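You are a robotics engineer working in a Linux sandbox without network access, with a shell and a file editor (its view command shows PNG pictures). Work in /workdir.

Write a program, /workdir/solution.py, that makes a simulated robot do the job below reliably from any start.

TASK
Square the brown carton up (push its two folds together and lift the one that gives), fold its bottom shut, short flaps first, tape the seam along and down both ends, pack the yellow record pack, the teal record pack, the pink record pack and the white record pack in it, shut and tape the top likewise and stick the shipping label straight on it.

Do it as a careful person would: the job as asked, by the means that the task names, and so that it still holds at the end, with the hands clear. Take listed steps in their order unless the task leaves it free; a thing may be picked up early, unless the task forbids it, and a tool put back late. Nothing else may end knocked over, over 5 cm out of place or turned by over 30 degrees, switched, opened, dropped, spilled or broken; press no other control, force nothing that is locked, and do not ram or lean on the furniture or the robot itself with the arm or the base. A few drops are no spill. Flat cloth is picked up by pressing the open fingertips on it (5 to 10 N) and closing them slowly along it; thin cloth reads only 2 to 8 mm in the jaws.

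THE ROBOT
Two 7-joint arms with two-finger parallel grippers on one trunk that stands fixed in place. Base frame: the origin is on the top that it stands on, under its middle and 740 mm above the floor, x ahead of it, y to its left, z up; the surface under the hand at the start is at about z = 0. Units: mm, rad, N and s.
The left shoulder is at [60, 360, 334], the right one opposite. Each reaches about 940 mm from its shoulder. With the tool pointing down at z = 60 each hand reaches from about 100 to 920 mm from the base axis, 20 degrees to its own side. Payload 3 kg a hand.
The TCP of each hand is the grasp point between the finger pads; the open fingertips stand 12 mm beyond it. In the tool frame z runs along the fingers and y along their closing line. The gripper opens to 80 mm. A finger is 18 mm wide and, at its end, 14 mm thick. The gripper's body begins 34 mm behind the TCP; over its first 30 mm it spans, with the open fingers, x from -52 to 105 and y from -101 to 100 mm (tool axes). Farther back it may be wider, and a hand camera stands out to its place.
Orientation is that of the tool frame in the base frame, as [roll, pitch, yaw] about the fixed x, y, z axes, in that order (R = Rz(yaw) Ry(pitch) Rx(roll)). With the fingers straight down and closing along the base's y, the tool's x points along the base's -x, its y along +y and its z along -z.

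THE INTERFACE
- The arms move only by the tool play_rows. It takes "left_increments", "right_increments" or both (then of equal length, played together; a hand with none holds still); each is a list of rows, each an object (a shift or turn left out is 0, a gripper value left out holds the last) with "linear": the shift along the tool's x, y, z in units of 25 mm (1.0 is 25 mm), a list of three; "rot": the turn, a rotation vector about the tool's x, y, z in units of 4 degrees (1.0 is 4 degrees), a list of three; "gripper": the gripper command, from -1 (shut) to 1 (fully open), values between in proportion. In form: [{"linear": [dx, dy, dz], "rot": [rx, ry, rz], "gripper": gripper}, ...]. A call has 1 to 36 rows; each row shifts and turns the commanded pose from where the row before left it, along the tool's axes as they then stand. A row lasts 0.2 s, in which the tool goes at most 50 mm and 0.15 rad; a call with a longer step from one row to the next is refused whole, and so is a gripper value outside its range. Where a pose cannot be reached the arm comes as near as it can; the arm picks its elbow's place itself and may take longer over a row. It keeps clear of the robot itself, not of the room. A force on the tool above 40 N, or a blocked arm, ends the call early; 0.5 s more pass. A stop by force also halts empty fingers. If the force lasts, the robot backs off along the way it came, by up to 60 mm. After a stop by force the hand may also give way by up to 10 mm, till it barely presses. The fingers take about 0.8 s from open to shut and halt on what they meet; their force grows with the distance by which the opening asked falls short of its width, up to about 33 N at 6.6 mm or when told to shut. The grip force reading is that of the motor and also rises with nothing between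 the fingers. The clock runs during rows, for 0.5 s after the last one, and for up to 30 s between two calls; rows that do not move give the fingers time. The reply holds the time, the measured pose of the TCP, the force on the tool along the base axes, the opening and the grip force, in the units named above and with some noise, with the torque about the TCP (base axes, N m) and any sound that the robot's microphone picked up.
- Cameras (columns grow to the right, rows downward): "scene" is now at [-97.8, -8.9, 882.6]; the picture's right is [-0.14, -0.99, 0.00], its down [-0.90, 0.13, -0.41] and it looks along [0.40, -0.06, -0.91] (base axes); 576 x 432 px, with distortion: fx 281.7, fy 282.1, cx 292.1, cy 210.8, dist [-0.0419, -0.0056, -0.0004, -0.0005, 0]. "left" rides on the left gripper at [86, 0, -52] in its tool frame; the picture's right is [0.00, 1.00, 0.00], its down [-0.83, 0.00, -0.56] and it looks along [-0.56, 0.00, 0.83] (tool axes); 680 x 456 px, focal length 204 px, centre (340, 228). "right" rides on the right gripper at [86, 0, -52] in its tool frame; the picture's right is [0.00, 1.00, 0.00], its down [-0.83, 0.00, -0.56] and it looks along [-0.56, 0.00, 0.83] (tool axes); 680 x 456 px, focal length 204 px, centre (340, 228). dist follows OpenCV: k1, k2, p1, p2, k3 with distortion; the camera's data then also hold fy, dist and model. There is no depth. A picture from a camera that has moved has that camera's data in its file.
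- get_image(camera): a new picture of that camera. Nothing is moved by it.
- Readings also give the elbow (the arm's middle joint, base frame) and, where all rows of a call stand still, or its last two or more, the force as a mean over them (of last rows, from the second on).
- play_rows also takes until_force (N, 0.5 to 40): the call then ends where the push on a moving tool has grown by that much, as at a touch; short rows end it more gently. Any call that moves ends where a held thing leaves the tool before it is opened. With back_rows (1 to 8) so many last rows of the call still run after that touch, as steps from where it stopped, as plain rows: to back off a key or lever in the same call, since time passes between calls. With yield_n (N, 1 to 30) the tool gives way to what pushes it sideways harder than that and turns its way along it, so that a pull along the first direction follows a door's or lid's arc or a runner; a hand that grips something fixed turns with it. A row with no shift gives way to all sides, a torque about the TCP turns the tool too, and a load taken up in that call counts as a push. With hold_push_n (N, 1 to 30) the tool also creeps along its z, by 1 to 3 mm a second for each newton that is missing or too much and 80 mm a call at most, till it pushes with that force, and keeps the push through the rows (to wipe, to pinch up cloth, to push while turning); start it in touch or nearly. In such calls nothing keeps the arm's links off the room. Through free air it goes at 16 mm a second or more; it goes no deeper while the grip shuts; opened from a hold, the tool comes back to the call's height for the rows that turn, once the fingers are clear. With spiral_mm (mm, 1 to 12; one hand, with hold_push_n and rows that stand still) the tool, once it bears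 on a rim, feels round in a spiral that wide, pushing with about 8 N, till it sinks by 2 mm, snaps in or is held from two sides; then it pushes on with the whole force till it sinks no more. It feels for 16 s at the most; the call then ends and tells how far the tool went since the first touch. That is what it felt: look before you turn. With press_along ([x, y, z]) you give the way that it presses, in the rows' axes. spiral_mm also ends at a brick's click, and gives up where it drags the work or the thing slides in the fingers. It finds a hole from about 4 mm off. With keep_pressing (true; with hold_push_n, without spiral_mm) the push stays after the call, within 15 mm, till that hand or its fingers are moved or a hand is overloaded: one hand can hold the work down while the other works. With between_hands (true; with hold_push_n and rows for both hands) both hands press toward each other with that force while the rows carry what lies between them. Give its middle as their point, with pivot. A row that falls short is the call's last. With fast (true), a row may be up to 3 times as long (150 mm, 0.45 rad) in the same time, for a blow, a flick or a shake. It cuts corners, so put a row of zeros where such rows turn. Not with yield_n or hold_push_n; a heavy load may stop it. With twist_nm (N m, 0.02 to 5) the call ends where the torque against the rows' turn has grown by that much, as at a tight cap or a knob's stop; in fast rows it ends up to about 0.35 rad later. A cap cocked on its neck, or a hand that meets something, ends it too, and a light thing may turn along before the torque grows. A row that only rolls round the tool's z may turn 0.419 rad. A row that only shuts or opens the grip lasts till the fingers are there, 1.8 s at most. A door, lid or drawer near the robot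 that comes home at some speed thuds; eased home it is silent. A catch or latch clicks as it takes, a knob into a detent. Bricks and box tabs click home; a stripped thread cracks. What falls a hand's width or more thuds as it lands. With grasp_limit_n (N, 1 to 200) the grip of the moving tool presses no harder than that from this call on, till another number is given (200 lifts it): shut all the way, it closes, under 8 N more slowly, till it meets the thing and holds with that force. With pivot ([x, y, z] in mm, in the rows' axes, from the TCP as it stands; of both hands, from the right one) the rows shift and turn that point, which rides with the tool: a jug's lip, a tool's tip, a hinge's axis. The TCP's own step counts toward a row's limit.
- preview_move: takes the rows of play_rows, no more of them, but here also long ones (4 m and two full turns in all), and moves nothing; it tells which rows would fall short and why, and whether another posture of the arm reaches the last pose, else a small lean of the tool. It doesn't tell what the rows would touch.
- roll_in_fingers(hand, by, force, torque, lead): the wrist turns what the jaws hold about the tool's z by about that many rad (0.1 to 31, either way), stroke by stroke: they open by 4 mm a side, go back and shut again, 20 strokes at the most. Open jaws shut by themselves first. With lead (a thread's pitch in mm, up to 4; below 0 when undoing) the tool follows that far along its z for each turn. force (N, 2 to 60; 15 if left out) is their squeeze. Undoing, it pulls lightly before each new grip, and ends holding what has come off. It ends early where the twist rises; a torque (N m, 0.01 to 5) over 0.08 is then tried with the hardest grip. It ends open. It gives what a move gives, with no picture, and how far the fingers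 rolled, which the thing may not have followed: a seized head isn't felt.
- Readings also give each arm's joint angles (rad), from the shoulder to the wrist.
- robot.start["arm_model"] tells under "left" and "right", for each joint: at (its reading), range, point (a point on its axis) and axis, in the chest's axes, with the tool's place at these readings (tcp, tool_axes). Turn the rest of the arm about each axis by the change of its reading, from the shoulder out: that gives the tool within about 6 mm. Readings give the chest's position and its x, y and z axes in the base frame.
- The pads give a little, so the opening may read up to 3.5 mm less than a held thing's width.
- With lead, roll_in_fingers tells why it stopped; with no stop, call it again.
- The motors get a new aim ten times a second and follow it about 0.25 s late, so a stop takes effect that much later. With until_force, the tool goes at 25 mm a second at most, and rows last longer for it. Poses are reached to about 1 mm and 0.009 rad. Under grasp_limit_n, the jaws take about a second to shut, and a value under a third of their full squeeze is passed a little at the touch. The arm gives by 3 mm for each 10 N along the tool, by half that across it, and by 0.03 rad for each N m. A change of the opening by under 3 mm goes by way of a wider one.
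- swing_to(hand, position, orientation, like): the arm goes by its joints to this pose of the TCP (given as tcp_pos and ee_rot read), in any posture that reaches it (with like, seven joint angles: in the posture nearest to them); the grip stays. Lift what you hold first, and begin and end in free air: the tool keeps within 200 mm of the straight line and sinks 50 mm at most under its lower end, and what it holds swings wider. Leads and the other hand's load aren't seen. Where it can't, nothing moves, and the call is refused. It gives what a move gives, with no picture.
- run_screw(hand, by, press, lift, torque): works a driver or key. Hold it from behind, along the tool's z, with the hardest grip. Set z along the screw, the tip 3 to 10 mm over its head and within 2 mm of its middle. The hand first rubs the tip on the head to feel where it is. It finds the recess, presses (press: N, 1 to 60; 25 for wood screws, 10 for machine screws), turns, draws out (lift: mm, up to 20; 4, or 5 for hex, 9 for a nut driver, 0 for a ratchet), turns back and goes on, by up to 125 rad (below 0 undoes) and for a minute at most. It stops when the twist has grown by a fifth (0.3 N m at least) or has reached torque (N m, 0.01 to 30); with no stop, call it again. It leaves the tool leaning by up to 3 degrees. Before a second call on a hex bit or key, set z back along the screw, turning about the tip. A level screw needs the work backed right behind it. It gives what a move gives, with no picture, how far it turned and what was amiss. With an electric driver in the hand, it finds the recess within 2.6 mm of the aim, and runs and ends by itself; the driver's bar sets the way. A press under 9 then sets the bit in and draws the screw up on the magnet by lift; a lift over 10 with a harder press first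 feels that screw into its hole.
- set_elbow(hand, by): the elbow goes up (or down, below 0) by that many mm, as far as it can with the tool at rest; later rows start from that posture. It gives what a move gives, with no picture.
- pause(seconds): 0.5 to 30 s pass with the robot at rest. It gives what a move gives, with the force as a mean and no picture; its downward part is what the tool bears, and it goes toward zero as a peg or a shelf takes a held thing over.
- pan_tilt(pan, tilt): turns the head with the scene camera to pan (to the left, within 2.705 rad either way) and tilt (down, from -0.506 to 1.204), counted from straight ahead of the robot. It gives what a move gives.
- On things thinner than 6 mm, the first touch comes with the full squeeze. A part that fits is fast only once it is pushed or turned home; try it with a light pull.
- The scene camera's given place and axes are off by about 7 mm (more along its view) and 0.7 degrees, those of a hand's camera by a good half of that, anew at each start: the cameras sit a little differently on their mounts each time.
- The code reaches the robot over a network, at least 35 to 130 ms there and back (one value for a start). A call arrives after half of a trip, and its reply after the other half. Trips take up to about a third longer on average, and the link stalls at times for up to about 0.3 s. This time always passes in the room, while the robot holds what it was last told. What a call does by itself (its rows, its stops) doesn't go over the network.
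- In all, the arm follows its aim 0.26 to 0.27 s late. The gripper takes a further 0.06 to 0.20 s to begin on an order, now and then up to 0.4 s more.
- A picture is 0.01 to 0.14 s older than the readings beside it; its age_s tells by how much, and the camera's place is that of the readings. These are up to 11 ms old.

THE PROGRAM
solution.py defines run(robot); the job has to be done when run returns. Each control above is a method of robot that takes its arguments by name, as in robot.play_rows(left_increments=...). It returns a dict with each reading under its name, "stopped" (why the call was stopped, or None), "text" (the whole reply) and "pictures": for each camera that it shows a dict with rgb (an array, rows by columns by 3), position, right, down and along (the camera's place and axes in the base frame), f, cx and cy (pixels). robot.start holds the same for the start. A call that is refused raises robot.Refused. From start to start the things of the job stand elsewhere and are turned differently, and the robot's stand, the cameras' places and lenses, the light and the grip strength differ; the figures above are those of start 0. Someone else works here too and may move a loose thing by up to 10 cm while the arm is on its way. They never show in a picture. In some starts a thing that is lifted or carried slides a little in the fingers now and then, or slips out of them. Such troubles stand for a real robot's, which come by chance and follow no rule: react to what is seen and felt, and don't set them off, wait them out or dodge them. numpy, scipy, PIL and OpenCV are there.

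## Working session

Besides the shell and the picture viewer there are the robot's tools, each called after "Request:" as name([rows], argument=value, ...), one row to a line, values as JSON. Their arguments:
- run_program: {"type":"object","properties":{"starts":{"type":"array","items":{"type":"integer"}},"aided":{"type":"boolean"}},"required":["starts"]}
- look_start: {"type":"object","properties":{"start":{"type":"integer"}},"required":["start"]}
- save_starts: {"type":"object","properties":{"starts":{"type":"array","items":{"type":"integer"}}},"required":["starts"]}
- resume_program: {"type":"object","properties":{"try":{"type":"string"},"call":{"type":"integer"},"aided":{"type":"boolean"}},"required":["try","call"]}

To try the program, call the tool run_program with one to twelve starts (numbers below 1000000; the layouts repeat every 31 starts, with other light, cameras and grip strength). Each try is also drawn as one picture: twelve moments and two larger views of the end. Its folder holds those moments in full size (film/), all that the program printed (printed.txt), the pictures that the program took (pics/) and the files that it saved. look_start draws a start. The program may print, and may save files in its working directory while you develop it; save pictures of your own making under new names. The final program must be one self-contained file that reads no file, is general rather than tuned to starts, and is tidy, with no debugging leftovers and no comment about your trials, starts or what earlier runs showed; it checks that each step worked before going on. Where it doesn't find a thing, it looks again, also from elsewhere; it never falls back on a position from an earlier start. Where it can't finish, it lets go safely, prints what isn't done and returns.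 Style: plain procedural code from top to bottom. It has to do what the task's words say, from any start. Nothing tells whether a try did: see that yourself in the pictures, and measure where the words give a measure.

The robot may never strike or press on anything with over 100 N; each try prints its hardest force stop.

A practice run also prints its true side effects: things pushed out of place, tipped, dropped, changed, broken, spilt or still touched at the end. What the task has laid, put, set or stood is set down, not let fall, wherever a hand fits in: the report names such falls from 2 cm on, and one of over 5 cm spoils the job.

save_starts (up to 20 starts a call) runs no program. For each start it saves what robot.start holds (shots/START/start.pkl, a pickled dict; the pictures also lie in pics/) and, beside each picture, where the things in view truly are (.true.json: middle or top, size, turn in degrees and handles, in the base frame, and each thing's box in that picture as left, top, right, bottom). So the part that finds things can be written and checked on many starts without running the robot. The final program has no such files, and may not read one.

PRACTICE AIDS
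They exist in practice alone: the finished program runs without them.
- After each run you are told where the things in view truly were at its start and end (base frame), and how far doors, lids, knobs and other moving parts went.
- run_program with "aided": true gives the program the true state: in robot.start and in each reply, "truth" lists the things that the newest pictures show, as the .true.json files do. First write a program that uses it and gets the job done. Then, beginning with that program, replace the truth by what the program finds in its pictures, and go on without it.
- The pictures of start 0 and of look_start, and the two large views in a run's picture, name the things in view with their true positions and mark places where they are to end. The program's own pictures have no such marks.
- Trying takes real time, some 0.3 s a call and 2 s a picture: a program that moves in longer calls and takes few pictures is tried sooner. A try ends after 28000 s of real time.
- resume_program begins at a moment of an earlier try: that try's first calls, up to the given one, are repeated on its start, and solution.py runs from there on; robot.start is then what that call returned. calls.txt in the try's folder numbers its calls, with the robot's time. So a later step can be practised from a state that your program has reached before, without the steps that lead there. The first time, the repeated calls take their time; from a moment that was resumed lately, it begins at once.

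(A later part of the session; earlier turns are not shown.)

```bash
cd /workdir; cat src/c_see.py; cat src/z_dev.py
```

```text
# ---------------------------------------------------------------- pictures
# A colour is (brightness, red against green, green against blue) in logarithms, counted from the table's colour.

CAMERAS = (L, R, SCENE)
BLURS = (0.6, 1.2, 2.4, 4.8, 9.6)
COLOURS = dict(  # each with how much it may differ
    table=((0.1, 0, 0), (0.8, 0.07, 0.08)), card=((-0.4, 0.09, 0.08), (0.9, 0.08, 0.11)),
    yellow=((-0.1, 0.06, 0.6), (0.8, 0.12, 0.36)), teal=((-0.4, -0.6, -0.18), (0.9, 0.42, 0.2)),
    pink=((0, 0.28, -0.24), (0.8, 0.2, 0.16)), white=((0.3, -0.1, -0.18), (0.7, 0.1, 0.14)),
    black=((-1.3, -0.03, -0.08), (0.7, 0.25, 0.3)), slate=((-0.9, -0.14, -0.27), (0.7, 0.13, 0.17)),
    red=((-0.3, 0.75, -0.17), (0.9, 0.35, 0.2)), orange=((-0.3, 0.27, 0.45), (0.8, 0.15, 0.25)))
MOUNTS = dict(error=np.zeros(18),  # for each camera, the shift and the turn (rad) by which its data are off
              spread=np.diag(np.kron((0.55, 0.55, 1), (5, 5, 9, 0.009, 0.009, 0.009)) ** 2))


def colours(rgb):
    red, green, blue = np.moveaxis(np.log(rgb + np.float32(8)), -1, 0)
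    return np.stack([(red + green + blue) / 3, red - green, green - blue], -1)


def columns(view):
    return 6 * CAMERAS.index(view['camera']) + np.arange(6)


def mount(view, errors):
    """Sets the camera's place and axes, allowing for the errors of its mount."""
    given, error = np.column_stack([view['right'], view['down'], view['along']]), errors[columns(view)]
    view.update(eye=view['position'] + given @ error[:3], axes=given @ Rotation.from_rotvec(error[3:]).as_matrix())


def bulge(view, squared):
    k1, k2 = view.get('dist', (0, 0))[:2]
    return 1 + (k1 + k2 * np.minimum(squared, 3)) * np.minimum(squared, 3)


def pixels(view, points):
    """Rows and columns in which the points show; those outside the picture come to lie on its border."""
    v = (points - view['eye']) @ view['axes']
    x, y = (v[..., k] / np.maximum(v[..., 2], 1e-3) for k in (0, 1))
    scale, (high, wide) = bulge(view, x * x + y * y), view['rgb'].shape[:2]
    return (np.clip(view['cy'] + view.get('fy', view['f']) * scale * y, 0, high - 1).astype(int),
            np.clip(view['cx'] + view['f'] * scale * x, 0, wide - 1).astype(int))


def rays(view, row, column):
    x, y = (column + 0.5 - view['cx']) / view['f'], (row + 0.5 - view['cy']) / view.get('fy', view['f'])
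    scale = np.ones_like(x)
    for _ in range(4):
        scale = bulge(view, (x * x + y * y) / scale ** 2)
    return unit(np.stack([x, y, scale], -1)) @ view['axes'].T


def first_hit(eye, directions, blocks):
    """How far rays go before they meet one of the boxes."""
    nearest = np.full(directions.shape[:-1], np.inf)
    for block in blocks:
        inward = np.linalg.inv(block['axes']).T
        pace = 1 / (directions @ inward + 1e-9)
        middle, half = (block['centre'] - eye) @ inward * pace, block['half'] * np.abs(pace)
        enter, leave = (middle - half).max(-1), (middle + half).min(-1)
        nearest = np.where((enter < leave) & (enter > 0), np.minimum(nearest, enter), nearest)
    return nearest


def shown(view, points, blur=0):
    """The colours at the points, blurred over about so many mm."""
    level = np.searchsorted(BLURS[:-1], 0.7 * blur * view['f'] / length(points - view['eye']))
    return view['colours'][(level, *pixels(view, points))] - STATE[view['camera'], 'table colour']


def in_sight(view, points):
    row, column = pixels(view, points)
    return view['free'][row // 4, column // 4] > length(points - view['eye']) - 10


def prepared(camera, picture):
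    """A picture with its colours, and with how far each ray goes before the robot hides the rest."""
    view = dict(picture, camera=camera)
    mount(view, MOUNTS['error'])
    view['colours'] = np.array([colours(cv2.GaussianBlur(np.float32(view['rgb']), None, blur)) for blur in BLURS])
    view['rays'] = rays(view, *np.mgrid[1.5:view['rgb'].shape[0]:4, 1.5:view['rgb'].shape[1]:4])
    free = first_hit(view['eye'], view['rays'], FIXED[1:3])
    for hand in (L, R):
        foot = box(SHOULDER[hand] * Y + vec(-40, 0, 15), (220, 190, 30))
        palm = moved_box(box((0, 0, -70), (44, 206, 78)), measured(hand))
        free = np.minimum(free, first_hit(view['eye'], view['rays'], [foot, palm]))
        body = BODY.copy()
        body[:AT_PALM, 2] -= np.sign(body[:AT_PALM, 2]) * (40 - width(hand) / 2)
        for centre, radius in zip(*balls(hand, joints(hand), body)):
            ahead = view['rays'] @ (centre - view['eye'])
            hit = (ahead > 0) & (length(centre - view['eye']) ** 2 - ahead ** 2 < (1.2 * radius + 3) ** 2)
            free[hit] = np.minimum(free[hit], ahead[hit] - radius)
    view['free'] = view['past robot'] = np.pad(free[1:-1, 1:-1], 1)
    if (camera, 'table colour') not in STATE:
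        table = np.array([(x, y, 0) for x in range(0, 600, 15) for y in range(-750, 400, 15)])
        STATE[camera, 'table colour'] = np.median(view['colours'][1][pixels(view, table[in_sight(view, table)])], 0)
    return view


def look(*cameras):
    return [prepared(camera, STATE['robot'].get_image(camera=camera)['pictures'][camera]) for camera in cameras]


def likeness(seen, colour):
    usual, leeway = np.moveaxis(colour, -2, 0)
    return 1 / (1 + length((seen - usual) / leeway) ** 4 / 2)


def contrast(a, b):
    return length((a - b) / vec(0.3, 0.06, 0.08))


def mount_rows(view, points, normals):
    """How the places at which the points are seen move along the normals with the errors of the mounts."""
    result = np.zeros((len(points), 18))
    result[:, columns(view)] = np.hstack([normals @ view['axes'], np.cross(points - view['eye'], normals) @ view['axes']])
    return result


def see_fingers(view):
    """Measures how a hand camera sits, from where it shows the dark pads of the open fingers."""
    p, axes = measured(view['camera'])
    for side in (1, -1):
        pad = p + axes @ vec(0, side * 45.4, 2.5)
        row, column = pixels(view, pad)
        seen = view['colours'][1, row - 50:row + 50, column - 45:column + 45]
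        own = np.median(seen[42:58, 37:53], (0, 1))
        dark = cv2.morphologyEx(np.uint8((seen - own) @ vec(1, 1, 1) < 0.7), cv2.MORPH_OPEN, np.ones((9, 9)))
        _, patches, _, centres = cv2.connectedComponentsWithStats(dark)
        ray = rays(view, *centres[patches[50, 45], ::-1] + (row - 50, column - 45))
        normals = frame(ray, axes[:, 1]).T[:2]
        slopes, spread = mount_rows(view, np.array([pad, pad]), normals), MOUNTS['spread']
        gain = spread @ slopes.T @ np.linalg.inv(slopes @ spread @ slopes.T + 0.2 * np.eye(2))
        MOUNTS.update(error=MOUNTS['error'] + gain @ normals @ (pad - view['eye']), spread=spread - gain @ slopes @ spread)
        mount(view, MOUNTS['error'])


# ---------------------------------------------------------------- fitting shapes to pictures
# A shape is a list of parts (edges, box or None).  An edge is a point, its direction, the normals of the face
# in front of it and of the face behind it, and the colour of the face in front.

@lru_cache(None)
def box_edges(colour, size):
    edges, sides = [], np.vstack([np.eye(3), -np.eye(3)])
    for front, back in ((front, back) for front in sides for back in sides if front @ back == 0):
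        along = np.cross(back, front)
        shares = np.linspace(-1, 1, 2 * round(abs(along @ size) / (4 + max(size) / 25)) + 1)[1::2]
        edges += [((front + back + share * along) * size / 2, along, front, back, *COLOURS[colour]) for share in shares]
    return np.array(edges)


def solid(colour, centre, size, axes=np.eye(3)):
    return placed(box_edges(colour, size), (vec(*centre), axes)), box(centre, size, axes)


def sheet(colour, centre, size, axes=np.eye(3)):
    edges = box_edges(colour, (*size, 0))
    return placed(edges[edges[:, 2, 2] > 0] * vec(1, 1, 1, 0, 1, 1)[:, None], (vec(*centre), axes)), None


def disc(colour, centre, normal, radius, count):
    spokes = rot(normal, np.arange(count) * 360 / count) @ frame(normal, X)[:, 0]
    return np.array([(centre + radius * out, np.cross(out, normal), normal, 0 * Z, *COLOURS[colour])
                     for out in spokes]), None


def placed(edges, pose):
    result = np.broadcast_to(edges, pose[0].shape[:-1] + edges.shape).copy()
    result[..., :4, :] = edges[:, :4] @ pose[1].swapaxes(-1, -2)[..., None, :, :]
    result[..., 0, :] += pose[0][..., None, :]
    return result


def outline(view, edges):
    """Which of the edges are in sight and on an outline, and for these the way outward as the camera sees it."""
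    v = unit(edges[..., 0, :] - view['eye'])
    along, front, back = np.einsum('...kj,...j->k...', edges[..., 1:4, :], v)
    chosen = (np.abs(along) < 0.94) & (front < -0.08) & (back >= -0.08)
    chosen[chosen] = in_sight(view, edges[..., 0, :][chosen])
    return chosen, unit(np.cross(edges[..., 1, :][chosen], v[chosen]))


def response(inside, outside, colour):
    """From 0 to 1, how much two colours side by side look like the edge of a face of that colour."""
    step = contrast(inside, outside) ** 2
    return likeness(inside, colour) * step / (1 + step)


def rough_scores(edges, poses, views, leeway):
    """For each pose, how well the pictures show the edges within about leeway mm."""
    total, count = 0, len(edges) * len(views) / 12
    edges = placed(edges, poses)
    for view in views:
        chosen, out = outline(view, edges)
        points, colour = edges[..., 0, :][chosen], edges[..., 4:, :][chosen]
        inside, outside = (shown(view, points + side * leeway * out, leeway / 3) for side in (-1, 1))
        total += np.bincount(np.nonzero(chosen)[0], response(inside, outside, colour), len(edges)).astype(float)
        count += chosen.sum(1)
    return total / count


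def matches(view, edges, blocks, reach):
    """The edges that should show, the ways outward, how far out each does show, and how clearly."""
    chosen, out = outline(view, edges)
    v = edges[chosen, 0] - view['eye']
    behind = first_hit(view['eye'], unit(v + 2 * out), blocks) - length(v)
    clear = behind > np.where(edges[chosen, 3].any(1), 15, -15)
    chosen, out, v = np.flatnonzero(chosen)[clear], out[clear], v[clear]
    pitch = np.maximum(max(reach / 8, 0.5), 0.6 * length(v) / view['f'])[:, None]
    across = edges[chosen, :1] + (np.arange(-13.5, 14) * pitch)[..., None] * out[:, None]
    seen = shown(view, across, 0.7 * pitch)
    inside = sum(share * seen[:, 4 - k:23 - k] for k, share in enumerate((0.25, 0.25, 0.2, 0.2, 0.1)))
    outside = sum(share * seen[:, 5 + k:24 + k] for k, share in enumerate((0.25, 0.25, 0.2, 0.2, 0.1)))
    step = contrast(inside, outside)
    clarity = response(inside, outside, edges[chosen, None, 4:])[:, 1:-1]
    clarity *= (step[:, 1:-1] >= step[:, :-2]) & (step[:, 1:-1] >= step[:, 2:]) & in_sight(view, across[:, 5:22])
    clarity /= 1 + (np.arange(-8, 9) / 8) ** 2
    return chosen, out, (clarity.argmax(1) - 8) * pitch[:, 0], clarity.max(1), pitch[:, 0]


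def fit(shape, posed, values, spreads, views, leeway):
    """Adjusts the values (two shifts, a turn and the shape's own) and the mounts till the edges lie where they show."""
    def edges_at(values):
        return placed(np.vstack([edges for edges, _ in shape(*values[3:])]), posed(values[:3]))

    count = len(values)
    start = now = np.hstack([values, MOUNTS['error']])
    known = np.linalg.inv(block_diag(np.diag(np.square(spreads)), MOUNTS['spread']))
    for reach in leeway * vec(1.8, 1.2, 0.8, 0.5, 0.4):
        pose, edges = posed(now[:3]), edges_at(now[:count])
        blocks = [moved_box(block, pose) for _, block in shape(*now[3:count]) if block]
        changes = np.stack([edges_at(now[:count] + step)[:, 0] - edges[:, 0] for step in np.eye(count)], -1)
        found = []
        for view in views:
            mount(view, now[count:])
            chosen, out, *rest = matches(view, edges, blocks, reach)
            found.append((np.hstack([(out[:, None] @ changes[chosen])[:, 0], -mount_rows(view, edges[chosen, 0], out)]), *rest))
        slopes, offsets, clarity, pitch = map(np.concatenate, zip(*found))
        change = 0 * now
        for tolerance in (5, 3, 2, 1.5):
            agreed = clarity / (1 + ((offsets - slopes @ change) / pitch / tolerance) ** 4)
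            weighted = slopes.T * agreed / (3 + 6 * pitch ** 2)
            spread = np.linalg.inv(known + weighted @ slopes)
            change = spread @ (weighted @ offsets + known @ (start - now))
        now = now + change
    return dict(pose=posed(now[:3]), values=now[:count], own=now[3:count], score=len(agreed),
                share=agreed.sum() / (len(agreed) + 15 * len(views)), doubt=np.sqrt(np.diag(spread)[:count]),
                mounts=dict(error=now[count:], spread=spread[count:, count:]))


def moved_box(block, pose):
    return dict(centre=pose[0] + pose[1] @ block['centre'], half=block['half'], axes=pose[1] @ block['axes'])


def locate(name, shape, views, pose, reach=(120, 120, 36), leeway=12, own=(), plane=np.eye(3), spreads=None):
    """Finds a shape that has shifted and turned in a plane, within reach of the pose.

    own holds (value, spread) for each of the shape's arguments.
    """
    def posed(values):
        return pose[0] + values[..., :2] @ plane.T[:2], rot(plane[:, 2], values[..., 2]) @ pose[1]

    others = [block for thing, block in THINGS.items() if thing != name]
    for view in views:
        mount(view, MOUNTS['error'])
        view['free'] = np.minimum(view['past robot'], first_hit(view['eye'], view['rays'], others))
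    expected, doubts = np.reshape(own, (-1, 2)).T
    edges = np.random.default_rng(0).permutation(np.vstack([edges for edges, _ in shape(*expected)]))
    pitch = vec(1, 1, 60 / length(np.cross(edges[:, 0], plane[:, 2] @ pose[1])).max()) * 1.2 * leeway
    grid = np.stack(np.meshgrid(*(np.arange(-k, k + 1) for k in np.round(reach / pitch))), -1).reshape(-1, 3)
    for block in others:
        grid = grid[gap(posed(grid * pitch)[0], 10, block) > 0]
    for count in (40, 120, 400):
        few = edges[:max(count, 300000 // len(grid))]
        parts = np.array_split(grid, len(grid) * len(few) // 30000 + 1)
        scores = np.hstack([rough_scores(few, posed(part * pitch), views, leeway) for part in parts])
        grid = grid[np.argsort(-scores)[:len(grid) // 10 + 100]]
    tried = [0 * Z]
    for candidate in grid:
        if len(tried) < 4 and np.abs(candidate - tried).max(1).min() > (len(tried) > 1):
            tried.append(candidate)
    fits = [fit(shape, posed, np.hstack([candidate * pitch, expected]), (*(spreads or 2 * pitch), *doubts), views, leeway)
            for candidate in tried]
    return max(fits, key=lambda result: result['share'] * (1.08 if result is fits[0] else 1))


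# ---------------------------------------------------------------- the shapes of the things

def pack_shape(colour):
    records = [disc('black', 16 * out + 14 * Z, out, 72, 20) for out in (Y, -Y)]
    return [solid(colour, 0 * Z, (184, 32, 184)), sheet('white', 92 * Z, (68, 24))] + records


SHAPES = dict(
    leaflet=[solid('white', (0, 0, 135), (420, 3, 300), rot(X, -30))],
    gun=[solid('red', (-88, -17, 0), (128, 20.5, 26)), disc('orange', (36.3, 10, 24.5), Z, 53.7, 48),
         disc('red', (36.3, 10, 24.5), Z, 36.3, 20), disc('black', (141.5, -50.4, 25), Z, 12, 12)],
    carton=[solid('card', 6 * Z, (388, 388, 12))],
    yellow=pack_shape('yellow'), teal=pack_shape('teal'), pink=pack_shape('pink'),
    feeder=[solid('slate', (-29, 0, -38), (106, 114, 73)), sheet('white', 0 * Z, (114, 76))],
    white=pack_shape('white'))
BOUNDS = dict({name: shape[0][1] for name, shape in SHAPES.items() if name != 'carton'},
              feeder=box((-26, 0, -38), (118, 120, 74)), gun=box(0 * Z, (306, 126, 30)))
LIES = dict(  # the origin's height, the heading give or take so much, and the share of the edges that has to show
    leaflet=(0, -90, 50, 0.4), gun=(29, 0, 80, 0.3), carton=(0, -90, 40, 0.15), feeder=(75, 180, 80, 0.3),
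    **{name: (92, -90, 90, 0.24) for name in PACKS})


def label_shape(lift, pitch, roll):
    edges, _ = sheet('white', lift * Z, (114, 76), rot(Y, -pitch) @ rot(X, roll))
    return [(edges[edges[:, 0, 0] + edges[:, 0, 1] < 35], None)]  # the corner by which it is held is left out


def lying_shape(skew):
    axes = np.column_stack([X, Y, rot(Y, skew) @ Z])
    return [solid('card', (0, 0, 93.5 * cos(skew)), (215, 388, 184), axes)]


def upright_shape(height, skew, short, near, far):
    """The carton with its upper flaps at these angles; the origin lies in the middle of its rim."""
    u, v = rot(Z, skew / 2) @ X, rot(Z, -skew / 2) @ Y
    parts = [solid('card', (0, 0, -height / 2), (215, 184, height - 2), np.column_stack([u, v, Z]))]
    for side, angle in ((1, far), (-1, near)):
        for hinge, along, wide, bend in ((side * 91.5 * v, side * u, 210, angle),
                                         (side * 107 * u - 4 * Z, -side * v, 174, short)):
            axes = frame(Z, along) @ rot(X, bend)
            parts.append(solid('card', hinge + 45 * axes[:, 2], (wide, 4, 90), axes))
    return parts


# ---------------------------------------------------------------- finding the things

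def find(name, shape, views, pose, least=0.17, **options):
    found = locate(name, shape, views, pose, **options)
    if found['share'] < least:
        raise Unseen('the %s is not seen' % name)
    if found['share'] > 0.3:
        MOUNTS.update(found['mounts'])
        MOUNTS['spread'] += np.diag(np.tile(np.repeat((0.1, 0.0003), 3), 3) ** 2)
    found['stayed'] = steps(pose, found['pose'], 25, 0.17) == 1
    return found


def note(name, pose):
    PLACES[name] = pose
    if name in BOUNDS:
        THINGS[name] = moved_box(BOUNDS[name], pose)


def see(name, views, anywhere=False):
    """Finds a thing near its last place or anywhere on the table, and tells whether it has stayed in place."""
    height, heading, turn, least = LIES[name]
    if anywhere:
        pose, reach, least = (vec(300, -180, height), rot(Z, heading)), (320, 620, turn), least + 0.04
    else:
        pose, reach = PLACES[name], (120, 120, 30)
    found = find(name, lambda: SHAPES[name], views, pose, least, reach=reach, leeway=12 if height else 17)
    note(name, found['pose'])
    return found['stayed']


def see_table(views):
    middle, _ = find('table', lambda: [sheet('table', 0 * Z, (700, 1300))], views, (vec(300, -180, 0), np.eye(3)),
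                     reach=(200, 300, 0), leeway=14)['pose']
    STATE['table'] = middle + vec(350, -650, 0)  # its far right corner
    THINGS['wall'] = box(middle + vec(400, 0, 300), (100, 3000, 1500))


def see_lying(views):
    """Finds the squared carton on its side, and tells whether it has stayed in place."""
    centre, u = STATE['lying']
    found = find('carton', lying_shape, views, (centre - 94 * Z, frame(Z, u)), leeway=14, own=[(8, 6)])
    if abs(found['own'][0]) > 22:
        raise Trouble('the carton has not stayed square')
    STATE['lying'] = found['pose'][0] + 94 * Z, found['pose'][1][:, 0]
    return found['stayed']


def see_upright(views):
    """Finds the upright carton, and tells whether it has stayed in place."""
    (rim, u), flaps = STATE['rim'], STATE['flaps']
    skew = (0, 7) if flaps[0] < 80 and not top_up(rim) else (0, 1)
    found = find('carton', lambda *own: upright_shape(rim[2], *own), views, (rim, frame(Z, u)),
                 own=[skew] + [(angle, 2 if angle > 80 else 7) for angle in flaps])
    STATE['rim'] = found['pose'][0], found['pose'][1][:, 0]
    return found['stayed']


def see_held(name, grip):
    """The right hand's pose in the frame of the thing that it holds, which may have slid between the fingers.

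    Little shows of a pack, so it counts as turned only where that fits the picture clearly better.
    """
    (p, axes), back, views = measured(R), (-grip[0], np.eye(3)), look(R)
    shape = [(placed(edges, back), block and moved_box(block, back)) for edges, block in SHAPES[name]]
    along, margin = (1, 0.08) if name in PACKS else (12, 0)
    slid, swung = (locate(name, lambda: shape, views, (p, axes @ grip[1].T), vec(along, 12, turn), leeway=5,
                          plane=axes @ rot(X, 90), spreads=(along / 4, 3, turn / 3)) for turn in (1, 18))
    origin, turned = (swung if swung['share'] > slid['share'] + margin else slid)['pose']
    return grip[0] + (p - origin) @ turned, turned.T @ axes


def see_label(views, middle, free, held):
    """The middle of the label, which lies about level near that place, and the angle by which it is turned."""
    seen, axes = find('label', label_shape, views, (middle, frame(Z, free)), reach=(45, 45, 35),
                      leeway=9, own=[(4, 4), (0, 4), (7, 5)] if held else [(0, 0.1)] * 3)['pose']
    return seen, wrapped(azimuth(axes[:, 0]) - azimuth(free))


def share_of(colour, views, points):
    """The share of the points in sight that show this colour."""
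    seen = np.vstack([shown(view, points[in_sight(view, points)], 2) for view in views])
    like, card = (likeness(seen, np.array(COLOURS[name])) for name in (colour, 'card'))
    return np.sum(like > np.maximum(card, 0.3)) / max(len(seen), 1)




import sys, pickle, traceback, time
np.set_printoptions(precision=1, suppress=True, linewidth=200)
DEV = dict(n=0, truth={}, fresh={}, was={})
def log(*a):
    with open('log.txt', 'a') as f: print(*a, file=f)
def where():
    out = []; f = sys._getframe(1)
    while f:
        n = f.f_code.co_name
        if f.f_globals.get('DEV') is DEV and n not in ('where', 'command', 'play', 'go', 'shift', 'run', 'look', 'dev_look', 'swing', 'take_best', 'travel', '<genexpr>', '<listcomp>', '<module>', 'part', 'seal', 'stayed'):
            out.append(n + ('.' + f.f_locals['name'] if isinstance(f.f_locals.get('name'), str) and n in ('shut', 'park', 'stow') else ''))
        f = f.f_back
    return '/'.join(out[::-1])
def keep(r):
    DEV['n'] += 1; DEV['fresh'] = {t['name']: t for t in r.get('truth', [])}; DEV['truth'].update(DEV['fresh']); out = []
    for n, t in sorted(DEV['fresh'].items()):
        if 'now' in t:
            if abs(t['now'] - DEV['was'].get(n, 0)) > 2.5: DEV['was'][n] = t['now']; out.append('%s=%.0f' % (''.join(w[0] for w in n.split()[2:]).replace('tf', 'T').replace('bf', 'B'), t['now']))
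        elif n in ('brown carton inside', 'leaflet', 'label feeder') or n.split()[0] in THINGS or n.split()[-1] in THINGS:
            c = vec(*t.get('centre', t.get('top')), 2 * t['yaw'])
            if np.abs(c - DEV['was'].setdefault(n, c)).max() > 3: DEV['was'][n] = c; out.append('%s(%d,%d,%d y%d)' % ('box' if 'carton' in n else n.split()[0].upper(), *c[:3], t['yaw']))
    return ' '.join(out)
def true_upright(T, z):
    s = 1 if z < 250 else -1; A = []; B = []
    for side, o, d in (('front', s, 91.5), ('back', -s, 91.5), ('left', 1j, 107), ('right', -1j, 107)):
        for part in (' wall', ' top flap', ' bottom flap'):
            t = T.get(('brown carton ' + side + part).replace(' front wall', ''))
            if t: A.append(o * (d - (0 if part == ' wall' else 45 * sin(t['now'])))); B.append(complex(*t['centre'][:2]))
    A, B = np.array(A), np.array(B)
    if len(A) < 2 or A.std() < 35: return
    w = np.sum((B - B.mean()) * (A - A.mean()).conj()); w /= abs(w); c = B.mean() - w * A.mean(); u = -1j * w
    return vec(c.real, c.imag, z), vec(u.real, u.imag, 0)
def dev_look(c):
    r = STATE['robot'].get_image(camera=c); s = keep(r); pic = r['pictures'][c]
    if s: log('#%d look' % DEV['n'], s)
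    pickle.dump(dict(cam=c, tag=where(), pic=dict(pic, rgb=cv2.imencode('.png', pic['rgb'])[1]), truth=DEV['fresh'], known=DEV['truth'], things=THINGS, places=PLACES, mounts=MOUNTS, load=LOAD, aim=AIM, state={k: v for k, v in STATE.items() if k not in ('robot', 'readings')}, r={k: v for k, v in STATE['readings'].items() if k not in ('pictures', 'truth')}), open('rec_%03d.pkl' % DEV['n'], 'wb'))
    return prepared(c, pic)
if '_t' not in globals():
    def look(*cameras): return [dev_look(c) for c in cameras]
    _locate, _share_of = locate, share_of
    def locate(name, *a, **k):
        b = _locate(name, *a, **k); log('    see#%d' % DEV['n'], name, b['pose'][0][:2].round(), '%.0f' % azimuth(b['pose'][1][:, 0]), 'sh%.0f' % (100 * b['share']), b['values'].round()); return b
    def share_of(c, *a):
        v = _share_of(c, *a); log('    share#%d' % DEV['n'], c, '%.2f' % v); return 1 if DEV.get('lenient') else v
KNOWN = ['stops so far', 'stopped', 'text', 'time_s', 'chest position', 'chest axes', 'head pan, tilt', 'truth', 'pictures'] + [h + k for h in (L, R) for k in ('_tcp_pos', '_ee_rot', '_ft_force', '_wrist_torque', '_width', '_grasp_force', '_joint angles', '_elbow', '_mean force')]
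_command = command
def command(name, **a):
    try: return _command(name, **a)
    except STATE['robot'].Refused as e: log('  REFUSED', where(), e); a = None; raise
    finally:
        if a:
            r = STATE['readings']; s = keep(r)
            hs = [h for h in (L, R) if h + '_increments' in a]
            extra = {k[:70]: str(r[k])[:40] for k in r if k not in KNOWN and 'allow' not in k and not k.startswith('stopped')}
            stop = r['stopped'] and ('touch' if "row's line" in r['stopped'] else 'STOP ' + r['stopped'][:110])
            if name == 'swing_to' and np.abs(joints(a['hand']) - a['like']).max() > .25: extra['MISSED'] = (joints(a['hand']) - a['like']).round(1).tolist()
            if hs or extra or stop or s:
                log('#%d %d %s' % (DEV['n'], r['time_s'], where()), *['%s(%.0f,%.0f,%.0f) F(%d,%d,%d) w%.0f' % (h[0], *measured(h)[0], *force(h).round(), width(h)) for h in hs], s, stop or '', extra or '')
_take_best = take_best
def take_best(options, work):
    c = min(o[0] for o in options)
    if c > .5: log('  COST %.2f' % c, where())
    return _take_best(options, work)
_run = run
def print(*a, file=None, _p=print):
    _p(*a, file=file)
    if not file: log('PRINT', *a)
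def run(robot):
    keep(robot.start); DEV['n'] = 0
    try: _run(robot)
    except Exception: log(traceback.format_exc()[-900:])
    look(SCENE); log('END cpu %.0f' % time.process_time())
```

```bash
cd /workdir; ls runs | tail -14; cat dev/ctx.sh; ls runs/067_start69 | head -20; grep -n "PRINT" runs/067_start69/log.txt | head; dev/ctx.sh 067_start69 32 3
```

```text
066_start48
066_start56
067_start62
067_start64
067_start66
067_start69
067_start73
067_start74
067_start75
067_start78
067_start80
067_start82
067_start85
067_start87
#!/bin/bash
# ctx.sh RUN before after [n]: log lines round the n-th PRINT
f=/workdir/runs/$1/log.txt; k=$(grep -n PRINT $f | sed -n ${4:-1}p | cut -d: -f1); echo "== $1"; sed -n "$((k>$2?k-$2:1)),$((k+$3))p" $f | sed 's/\. /,/g; s/  */ /g; s/\.\]/]/g' | cut -c1-150
calls.txt
film
film.png
log.txt
pics
printed.txt
rec_001.pkl
rec_002.pkl
rec_003.pkl
rec_008.pkl
rec_011.pkl
rec_012.pkl
rec_016.pkl
rec_018.pkl
rec_023.pkl
rec_028.pkl
rec_034.pkl
rec_036.pkl
rec_041.pkl
rec_046.pkl
113:PRINT Trouble in shutting and taping the bottom: the carton is not seen
119:PRINT Trouble in shutting and taping the bottom: the carton is not seen
125:PRINT Trouble in shutting and taping the bottom: the carton is not seen
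128:PRINT Not done: shutting and taping the bottom; laying the tape gun down; turning the carton over; opening the top; packing the yellow pack; checking it; packing the teal pack; checking it; packing the pink pack; checking it; packing the white pack; checking it; shutting and taping the top; laying the tape gun aside; taking the label; laying it on the carton; wiping it down; putting the tape gun back
== 067_start69
#101 210 square/drag l(409,405,35) F(-1,0,0) w80 
#102 213 square/drag/feel l(409,406,24) F(0,0,0) w80 touch 
#103 214 square/drag/slide l(409,406,24) F(-3,0,11) w80 
#104 215 square/drag/slide l(409,406,24) F(-3,0,11) w80 
#105 217 square/drag/slide l(420,409,23) F(-3,-2,10) w80 
#106 218 square/drag/slide l(428,413,23) F(-4,-1,12) w80 
#107 219 square/drag/slide l(437,415,22) F(-3,0,11) w80 
#108 221 square/drag/slide l(437,415,23) F(-3,0,10) w80 
#109 222 square/drag l(437,416,118) F(1,0,-1) w80 
 see#111 carton [368,305] -91 sh37 [ 2,-1,-1]
 see#120 carton [371,306] -91 sh32 [ 2, 1,-1]
#121 249 square l(396,523,26) F(0,0,0) w0 r(385,88,32) F(0,-1,-1) w0 
#122 250 square/settle l(397,523,26) F(1,1,-1) w0 r(385,87,32) F(0,1,0) w0 
#123 251 square l(397,520,14) F(0,0,0) w0 r(386,88,20) F(0,0,0) w0 
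#124 254 square/feel l(397,510,14) F(0,1,0) w0 r(386,99,21) F(-1,-1,0) w0 touch 
#125 256 square l(397,510,16) F(0,18,2) w0 r(387,100,19) F(-1,-19,2) w0 
#126 260 square l(398,511,36) F(0,16,-1) w0 r(388,106,60) F(-1,-17,0) w0 
#127 268 square l(396,406,191) F(0,2,-1) w0 r(389,218,177) F(0,-2,-1) w0 
#128 270 square l(396,406,191) F(0,2,0) w0 r(389,218,177) F(0,-2,-1) w0 
#129 275 square l(397,512,35) F(1,1,-1) w0 r(390,246,191) F(-1,0,0) w0 
#130 277 square l(398,524,26) F(0,0,0) w0 r(389,230,197) F(1,-1,-1) w0 
#131 279 square l(400,592,86) F(0,0,0) w80 r(389,170,217) F(0,1,0) w80 
 see#134 carton [373,384] -91 sh34 [-0,-2, 0, 7]
 COST 1.95 stand_up/carry/hop_both
 see#141 carton [370,383] -92 sh35 [-2,-1,-1, 6]
#142 296 stand_up/carry l(375,523,94) F(0,1,0) w80 r(366,245,95) F(0,0,0) w80 
#143 298 stand_up/carry l(375,505,94) F(1,9,0) w80 r(367,264,95) F(0,-8,4) w80 
#144 306 stand_up/carry l(320,290,210) F(2,7,-1) w80 r(324,50,211) F(-2,-7,2) w80 {'the left upper arm leant on something, up to 6 N': ''}
#145 309 stand_up/carry l(269,173,214) F(-4,11,1) w80 r(290,-71,212) F(4,-10,-2) w80 {'the left upper arm leant on something, up to 11 N': ''}
#146 311 stand_up/carry l(270,172,200) F(-1,7,1) w80 r(288,-71,200) F(-1,-7,1) w80 
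#147 313 stand_up/carry l(268,214,200) F(0,-1,-1) w80 r(290,-114,200) F(0,0,0) w80 
 see#154 carton [202, 66] -82 sh8 [-74, 16, 4, -1, -4, -2,-11]
PRINT Trouble in shutting and taping the bottom: the carton is not seen
#155 329 retreat r(297,-162,431) F(-1,0,0) w80 
#156 331 retreat l(269,263,431) F(0,1,-1) w80 
 see#162 carton [240, 14] -85 sh19 [-36,-36, 1, 5, 4, 1, 9]
```

View /workdir/runs/067_start69/film.png

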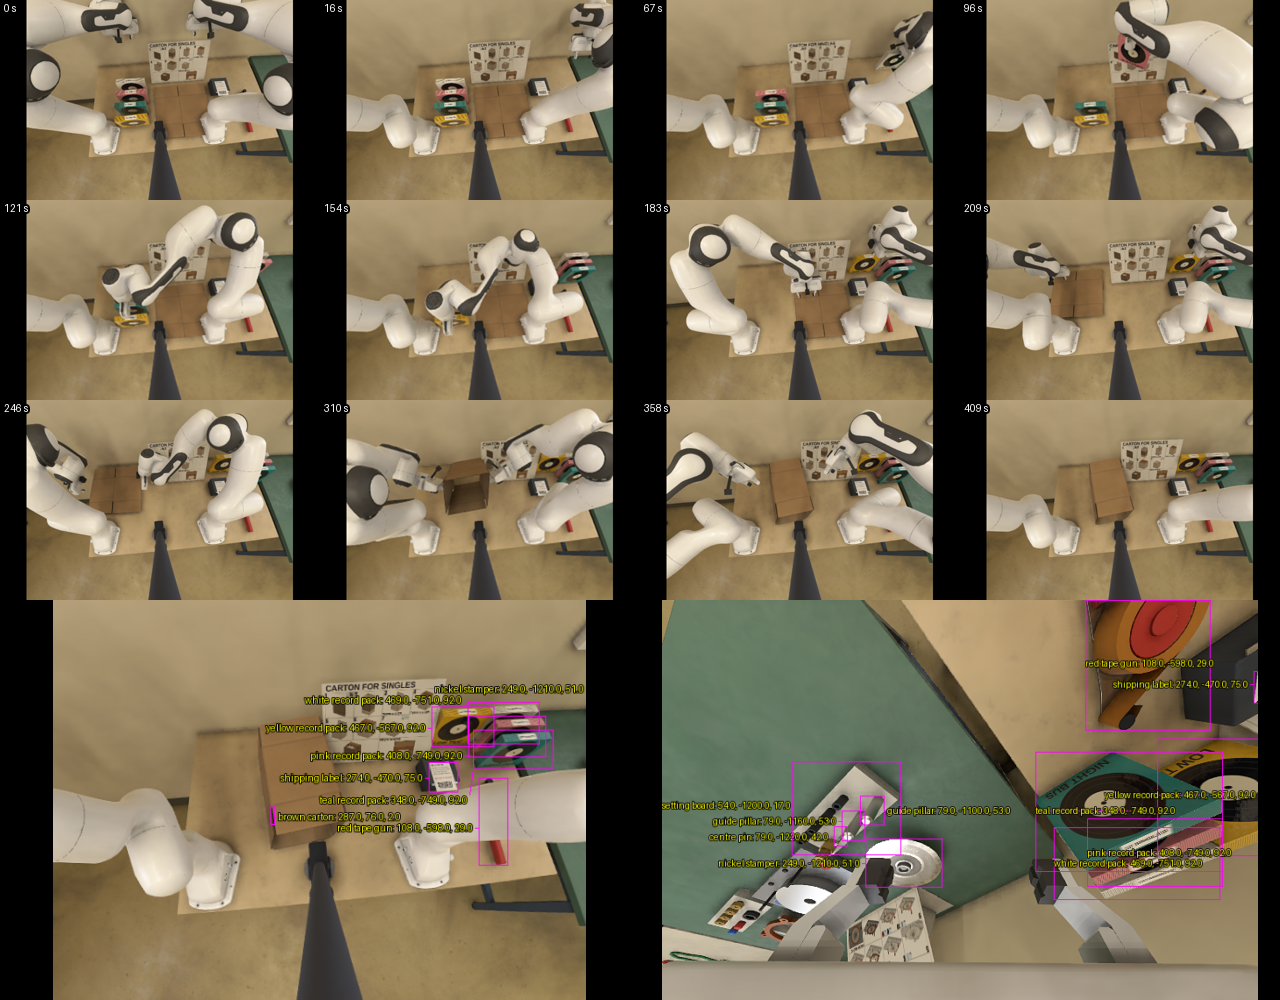

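```bash
cd /workdir/dev; cat show.py all.sh mk.sh blame.py why.py; sed -n 1,200p fake.py; cat ../src/c_truth.py
```

```text
import sys; from rec import *
cols, sc = int(sys.argv[1]), float(sys.argv[2]); ims = []
for a in sys.argv[3:]:
    if 'start' in a: run = a; continue
    import glob; f = min(glob.glob(f'/workdir/runs/{run}/rec_*.pkl'), key=lambda f: abs(int(f[-7:-4]) - int(a) - .1)); a = f[-7:-4]; d = load(f); im = np.zeros((456, 680, 3), 'u1'); r = d['pic']['rgb'][:, :, ::-1]; im[:r.shape[0], :r.shape[1]] = r
    im = cv2.resize(im, None, fx=sc, fy=sc, interpolation=cv2.INTER_AREA if sc < 1 else cv2.INTER_CUBIC); cv2.putText(im, a + d['cam'][0] + ' ' + d['tag'], (3, 12), 0, .4, (255, 0, 0)); ims.append(im)
ims += [ims[0] * 0] * (-len(ims) % cols); cv2.imwrite('/tmp/m.png', np.vstack([np.hstack(ims[k:k + cols]) for k in range(0, len(ims), cols)]))
#!/bin/bash
# all.sh a-b [starts]: offline check of job steps a..b (0 survey,1-4 park,5 square,6 stand,7 seal,8 gun,9 turn,10 splay,11-18 stow+check,19 seal,20 gun,21 label,22 check)
cd /workdir/dev; export OMP_NUM_THREADS=1; r=$1; shift; S=(${@:-$(seq 0 25)}); h=$((${#S[@]}/2))
python3 off2.py $r ${S[@]:0:$h} > /tmp/o1.txt 2>&1 & python3 off2.py $r ${S[@]:$h} > /tmp/o2.txt 2>&1; wait; cat /tmp/o1.txt /tmp/o2.txt | cut -c1-260
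#!/bin/bash
# mk.sh truth|see|final [extra file]
cd /workdir/src
case $1 in truth) cat a_base.py b_arm.py c_truth.py d_job.py z_dev.py $2;; see) cat a_base.py b_arm.py c_see.py d_job.py z_dev.py $2;; final) cat a_base.py b_arm.py c_see.py d_job.py;; esac > ../solution.py
python3 -m py_compile ../solution.py && wc -l ../solution.py
import sys; A=sys.argv[1:]; sys.argv=["x"]
exec(open('/workdir/dev/off2.py').read())
def blame(hand, q0, way):
    T=trace(hand,q0,way)[:,0]; c,r=balls(hand,T)
    for n,b in [*zip(('post','foot','br','table'),FIXED),*THINGS.items()]:
        g=gap(c[:,6:45],r[6:45],b); i,j=np.unravel_index(g.argmin(),g.shape)
        if g.min()<20: print('   ',hand,n,'%.0f'%g.min(),'step',i,'/',len(T),'ball',j+6,c[i,j+6],'tcp',tool(hand,T[i])[0])
_r=ranked
def ranked(hand,way,*a,**k):
    res=_r(hand,way,*a,**k)
    if res[0][0]>0.45 and res[0][1] is not None: print(where(),'%.2f'%res[0][0]); blame(hand,res[0][1],way)
    return res
for n in A[1:]:
    f=part(int(n),*map(int,A[0].split('-'))); print(n,OUT,{k:round(v[0]) for k,v in f.worst.items() if v[0]<HUSH.get(k[1],99)},corner()[:2],STATE['table'][:2])
import sys; A=sys.argv[1:]; sys.argv=['x']
exec(open('/workdir/dev/off2.py').read())
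_strain = strain
def strain(*a, **k):
    c = _strain(*a, **k); i = np.argmin(c)
    if c[i] > float(A[1]): print('  ', where()[-40:], a[0], '%.2f' % c[i], a[1][0, i], a[1][-1, i], ' '.join('%s%d' % (n[:2], v[i]) for n, v in parts(*a, **k).items()))
    return c
V = []
for n in map(int, A[2:]):
    f = part(n, int(A[0]), int(A[0])); w = {k: v for k, v in f.worst.items() if v[0] < HUSH.get(k[1], 99)}
    print(n, OUT, {k[1]: round(v[0]) for k, v in w.items()}, corner()[:2])
    if w: v = min(w.values(), key=lambda v: v[0]); V.append((v[1], v[2] + carton(2)))
if V: views(V[:3])
class Fake:
    """Kinematic stand-in for the robot, for offline checks."""
    class Refused(Exception): pass
    def __init__(s, n):
        r = pickle.load(open(f'/workdir/shots/{n%31}/start.pkl', 'rb')); s.q = {h: np.array(r[h + '_joint angles']) for h in (L, R)}; s.w = {L: 80., R: 80.}; s.t = 0; s.hist = []
        s.start = s.reply(); s.worst = {}
    def reply(s):
        r = dict(time_s=s.t, stopped=None)
        for h in (L, R):
            O, M = chain(h, s.q[h]); r.update({h + '_tcp_pos': O[6], h + '_ee_rot': Rot.from_matrix(M[6]).as_euler('xyz'), h + '_ft_force': [0, 0, 0], h + '_wrist_torque': [0, 0, 0], h + '_width': s.w[h], h + '_joint angles': s.q[h]})
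        return r
    def check(s):
        B = {h: balls(h, s.q[h], s.w[h]) for h in (L, R)}; v = {'arms': apart(*B[L], *B[R])}
        for h in (L, R):
            c, r = B[h]; v['lim' + h[0]] = np.minimum(s.q[h] - LO, HI - s.q[h]).min() * 100; v['own' + h[0]] = apart(c[:NW], r[:NW], c[-10:], r[-10:])
            for b in room(): v[h[0] + ':' + b['name']] = gap(c[NF:-4], r[NF:-4], b).min()
        ld = S['load'].get(R)
        if ld is not None:
            p, Q = tool(R, s.q[R]); c = p + ld[:, :3] @ Q.T
            if ld is PACKLOAD: v['30-tilt'] = 30 - np.degrees(np.arccos(min(1, -Q[2, 2])))
            for b in room():
                if b['name'] != 'table': v['load:' + b['name']] = gap(c, ld[:, 3], b).min() + 8
            v['load:L'] = apart(c, ld[:, 3], *B[L])
        for k in v: s.worst[k] = min(s.worst.get(k, 1e9), v[k])
    def report(s):
        out = ' '.join('%s=%.0f' % kv for kv in s.worst.items() if kv[1] < 15); s.worst = {}; return out
    def play_rows(s, **kw):
        hs = [h for h in (L, R) if h + '_increments' in kw]; P = {}
        for h in hs: O, M = chain(h, s.q[h]); P[h] = O[6], M[6]
        for k in range(len(kw[hs[0] + '_increments'])):
            for h in hs:
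                row = kw[h + '_increments'][k]; p, Q = P[h]; g = .5 if 'until_force' in kw else 1
                new = p + Q @ vec(*row['linear']) * 25, Q @ Rot.from_rotvec(np.radians(vec(*row['rot']) * 4)).as_matrix()
                s.q[h] = trace(h, s.q[h], [P[h], new])[-1, 0]; P[h] = new
                if 'gripper' in row: s.w[h] = 40 * row['gripper'] + 40
            s.t += .2
            if k % 2 == 0: s.check()
        s.t += .6; s.check(); s.hist.append((dict(s.q), room())); return s.reply()
    def swing_to(s, hand, position, orientation, like):
        for q in np.linspace(s.q[hand], like, 9)[1:]: s.q[hand] = q; s.check()
        s.t += 2.5; s.hist.append((dict(s.q), room())); return s.reply()
    def set_elbow(s, hand, by):
        h = hand; p, Q = tool(h, s.q[h])
        for _ in range(60):
            qs = ik(h, p, Q, n=600, margin=.05); qs = qs[np.abs(qs - s.q[h]).max(1) < .25]
            if len(qs): s.q[h] = qs[np.argmax(chain(h, qs)[0][:, 3, 2])]
        s.t += 3; s.check(); return s.reply()
    def pause(s, seconds): return s.reply()
    def get_image(s, camera): return {'pictures': {camera: None}}
def fake(n):
    f = Fake(n); init(f); load(n); S['load'] = {}; return f
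def quiet():
    global log
    log = lambda *a: None
_t = open('/workdir/src/c_see.py').read(); exec(_t)
def look(*cameras): return [None for c in cameras]
def see_fingers(v): pass
def see_table(v): STATE['table'] = vec(*DEV['table'], 0); THINGS['wall'] = box(STATE['table'] + vec(50, 650, 300), (100, 3000, 1500))
def see(name, views, anywhere=False):
    if name in PLACES: note(name, PLACES[name]); return True
    t = DEV['truth'][dict(leaflet='leaflet', gun='red tape gun', carton='brown carton inside', feeder='shipping label').get(name, name + ' record pack')]; Q = rot(Z, t['yaw']); c = vec(*t.get('centre', t.get('top'))[:2], LIES[name][0])
    note(name, dict(leaflet=(c - 21.4 * Q[:, 1], Q), carton=(c + Q @ vec(90, 96.5, 0), Q), feeder=(c, rot(Z, -90) @ Q)).get(name, (c, Q))); return True
def see_lying(v): return True
def see_upright(v): return True
def see_held(n, grip, margin=0): return grip
def see_label(v, m, f, held): return m, 0
def share_of(*a): return 'label' not in where()
```

```bash
cd /workdir/dev; cat off2.py; python3 show.py 3 0.7 067_start69 139 140 141 152 153 154
```

```text
import json, sys, builtins
sys.path.insert(0, '/workdir/dev')
for _f in ('a_base', 'b_arm', 'c_truth', 'd_job', 'z_dev'): exec(compile(open('/workdir/src/%s.py' % _f).read(), '/workdir/src/%s.py' % _f, 'exec'))
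print = builtins.print
GUNS = {0:(154,-582,10),1:(142,-627,-3),2:(222,-617,6),3:(198,-688,13),4:(216,-628,12),5:(165,-617,-7),6:(148,-583,-19),7:(108,-598,-2),8:(167,-594,7),9:(142,-557,-1),10:(163,-579,14),11:(175,-669,0),21:(150,-660,0),25:(158,-598,-2),12:(204,-643,-2),13:(226,-593,0),14:(145,-534,9),15:(138,-606,-20),16:(251,-610,1),17:(150,-646,-8),18:(153,-514,-2),19:(149,-540,-6)}
OUT = []
def log(*a):
    if 'COST' in str(a[0]) and float(a[0].split()[1]) > .8: OUT.append('%s:c%s' % (a[1], a[0].split()[1]))
    elif 'Traceback' in str(a[0]) or 'Error' in str(a[0]): print(*a)
class Fake:
    class Refused(Exception): pass
    def __init__(s, n):
        r = pickle.load(open(f'/workdir/shots/{n%31}/start.pkl', 'rb')); s.q = {h: np.array(r[h + '_joint angles']) for h in (L, R)}; s.w = {L: 80., R: 80.}; s.t = 0; s.worst = {}
        s.start = s.reply()
        s.start['truth'] = [t for c in ['scene','left','right'] for t in json.load(open(f'/workdir/shots/{n%31}/pics/000_{c}.true.json'))['things']]
        g = GUNS.get(n, GUNS[25]); s.start['truth'].append(dict(name='red tape gun', centre=[*g[:2], 29], yaw=g[2]))
    def reply(s, stopped=None):
        r = dict(time_s=s.t, stopped=stopped, heard='rip, snap'); w = where()
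        for h in (L, R):
            p, Q = tool(h, s.q[h]); wd = s.w[h] or (30 if 'take_pack' in w else 22 if 'take_gun' in w else 0)
            fz = 5 if 'label' in w else 9.5 if h == L else (0 if 'tape' in w and p[2] < STATE['rim'][0][2] + 150 else 5)
            r.update({h + '_tcp_pos': p, h + '_ee_rot': Rotation.from_matrix(Q).as_euler('xyz'), h + '_ft_force': [0, -8 * SIGN[h], fz], h + '_width': wd, h + '_joint angles': s.q[h]})
        return r
    def check(s):
        body = BODY.copy(); B = {}; v = {}
        for h in (L, R):
            body[:6, 2] = BODY[:6, 2] - np.sign(BODY[:6, 2]) * (40 - s.w[h] / 2); B[h] = c, r = balls(h, s.q[h], body)
            v['lim' + h[0]] = np.minimum(s.q[h] - LOWEST, HIGHEST - s.q[h]).min() * 200; v['own' + h[0]] = apart(c[:30], r[:30], c[-10:], r[-10:])
            for n, b in [*zip(('post', 'foot', 'bracket', 'table'), FIXED), *THINGS.items()]: v[h[0] + '-' + n] = gap(c[6:-4], r[6:-4], b).min()
        v['arms'] = apart(*B[L], *B[R])
        if R in LOAD:
            ld = LOAD[R]; p, Q = tool(R, s.q[R]); c = p + ld[:, :3] @ Q.T
            for n, b in [('post', FIXED[0]), *THINGS.items()]: v['load-' + n] = gap(c, ld[:, 3], b).min() + 12
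            if 'lay_label' not in where(): v['load-L'] = apart(c, ld[:, 3], *B[L]) + 8
        w = where().split('/')[0]
        for k in v:
            if v[k] < s.worst.get((w, k), (7,))[0]: s.worst[w, k] = v[k], dict(s.q), room()
    def play_rows(s, **kw):
        hs = [h for h in (L, R) if h + '_increments' in kw]; P = {h: tool(h, s.q[h]) for h in hs}; n = len(kw[hs[0] + '_increments'])
        for k in range(n if 'until_force' not in kw else int(n * (.5 if len(hs) == 2 else .65))):
            for h in hs:
                row = kw[h + '_increments'][k]; p, Q = P[h]
                new = p + Q @ vec(*row['linear']) * 25, Q @ Rotation.from_rotvec(np.radians(vec(*row['rot']) * 4)).as_matrix()
                s.q[h] = trace(h, s.q[h], [P[h], new])[-1, 0]; P[h] = new
                if 'gripper' in row: s.w[h] = 40 * row['gripper'] + 40
            s.t += .2
            if k % 3 == 0: s.check()
        s.t += .6; s.check(); return s.reply("row's line" if 'until_force' in kw else None)
    def swing_to(s, hand, position, orientation, like):
        for q in np.linspace(s.q[hand], like, 7)[1:]: s.q[hand] = q; s.check()
        s.t += 2.5; return s.reply()
    def set_elbow(s, hand, by):
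        qs = postures(hand, tool(hand, s.q[hand]))
        for _ in range(60):
            near = qs[np.abs(qs - s.q[hand]).max(1) < .3]
            if len(near): s.q[hand] = near[np.argmax(links(hand, near)[0][:, 3, 2])]
        s.t += 3; s.check(); return s.reply()
    def get_image(s, camera): return {'pictures': {camera: None}}
def fake(n):
    for d in (STATE, AIM, LOAD, THINGS, PLACES, DEV['truth'], OUT): d.clear()
    DEV['fake'] = 1; DEV['table'] = json.load(open('/workdir/dev/tables.json'))[str(n)]; return Fake(n)
def views(items, out='/tmp/m.png', vs=((0, 90), (20, 25), (180, 15)), sc=.42):
    from model import draw
    cv2.imwrite(out, np.vstack([np.hstack([draw([np.column_stack(balls(h, q)) for h, q in qs.items()], [dict(c=b['centre'], h=b['half'], Q=b['axes'], name='', col=(120,160,200) if b['half'][1] < 700 else (200,220,230)) for b in boxes if b['half'][2] < 400], az, el, c=(250, -50, 250), sc=sc, size=(500, 380)) for az, el in vs]) for qs, boxes in items]))

import os
os.makedirs('/tmp/snap', exist_ok=True)
_src = open('/workdir/src/b_arm.py').read(); _s = _src[_src.index('def strain'):_src.index('def ranked')].replace('def strain', 'def parts')
exec(_s[:_s.index('    return (np.exp')] + '    return dict(palm=palm, slack=slack*100, arm=arm, own=own, stretch=stretch*100, inward=inward)\n')
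def restore(n, a):
    f = fake(n); keep(f.start); STATE.update(robot=f, readings=f.start); AIM.update({h: measured(h) for h in (L, R)})
    if a:
        ds = pickle.load(open(f'/tmp/snap/{n}_{a}.pkl', 'rb')); f.q, f.w = ds[5:]
        for d, v in zip((STATE, AIM, LOAD, THINGS, PLACES), ds): d.update(v)
    return f
def part(n, a=0, b=99):
    f = restore(n, a)
    for k, (what, step, args) in list(enumerate(job()))[a:b + 1]:
        try: step(*args)
        except Trouble as e: OUT.append('STOP %d %s' % (k, e)); break
        pickle.dump([{k: v for k, v in STATE.items() if k != 'robot'}, AIM, LOAD, THINGS, PLACES, f.q, f.w], open(f'/tmp/snap/{n}_{k+1}.pkl', 'wb'))
    return f
HUSH = {'l-table': 4, 'r-gun': 3}
if __name__ == '__main__' and sys.argv[0].endswith('off2.py'):
    a, b = map(int, sys.argv[1].split('-'))
    for n in map(int, sys.argv[2:]):
        t = time.time()
        try: f = part(n, a, b)
        except FileNotFoundError: continue
        w = ['%s:%s=%d' % (*k, v[0]) for k, v in f.worst.items() if v[0] < HUSH.get(k[1], 99)]
        if w or OUT: print(n, 't%d cpu%d' % (f.t, time.time() - t), *OUT, '|', *w, flush=True)
```

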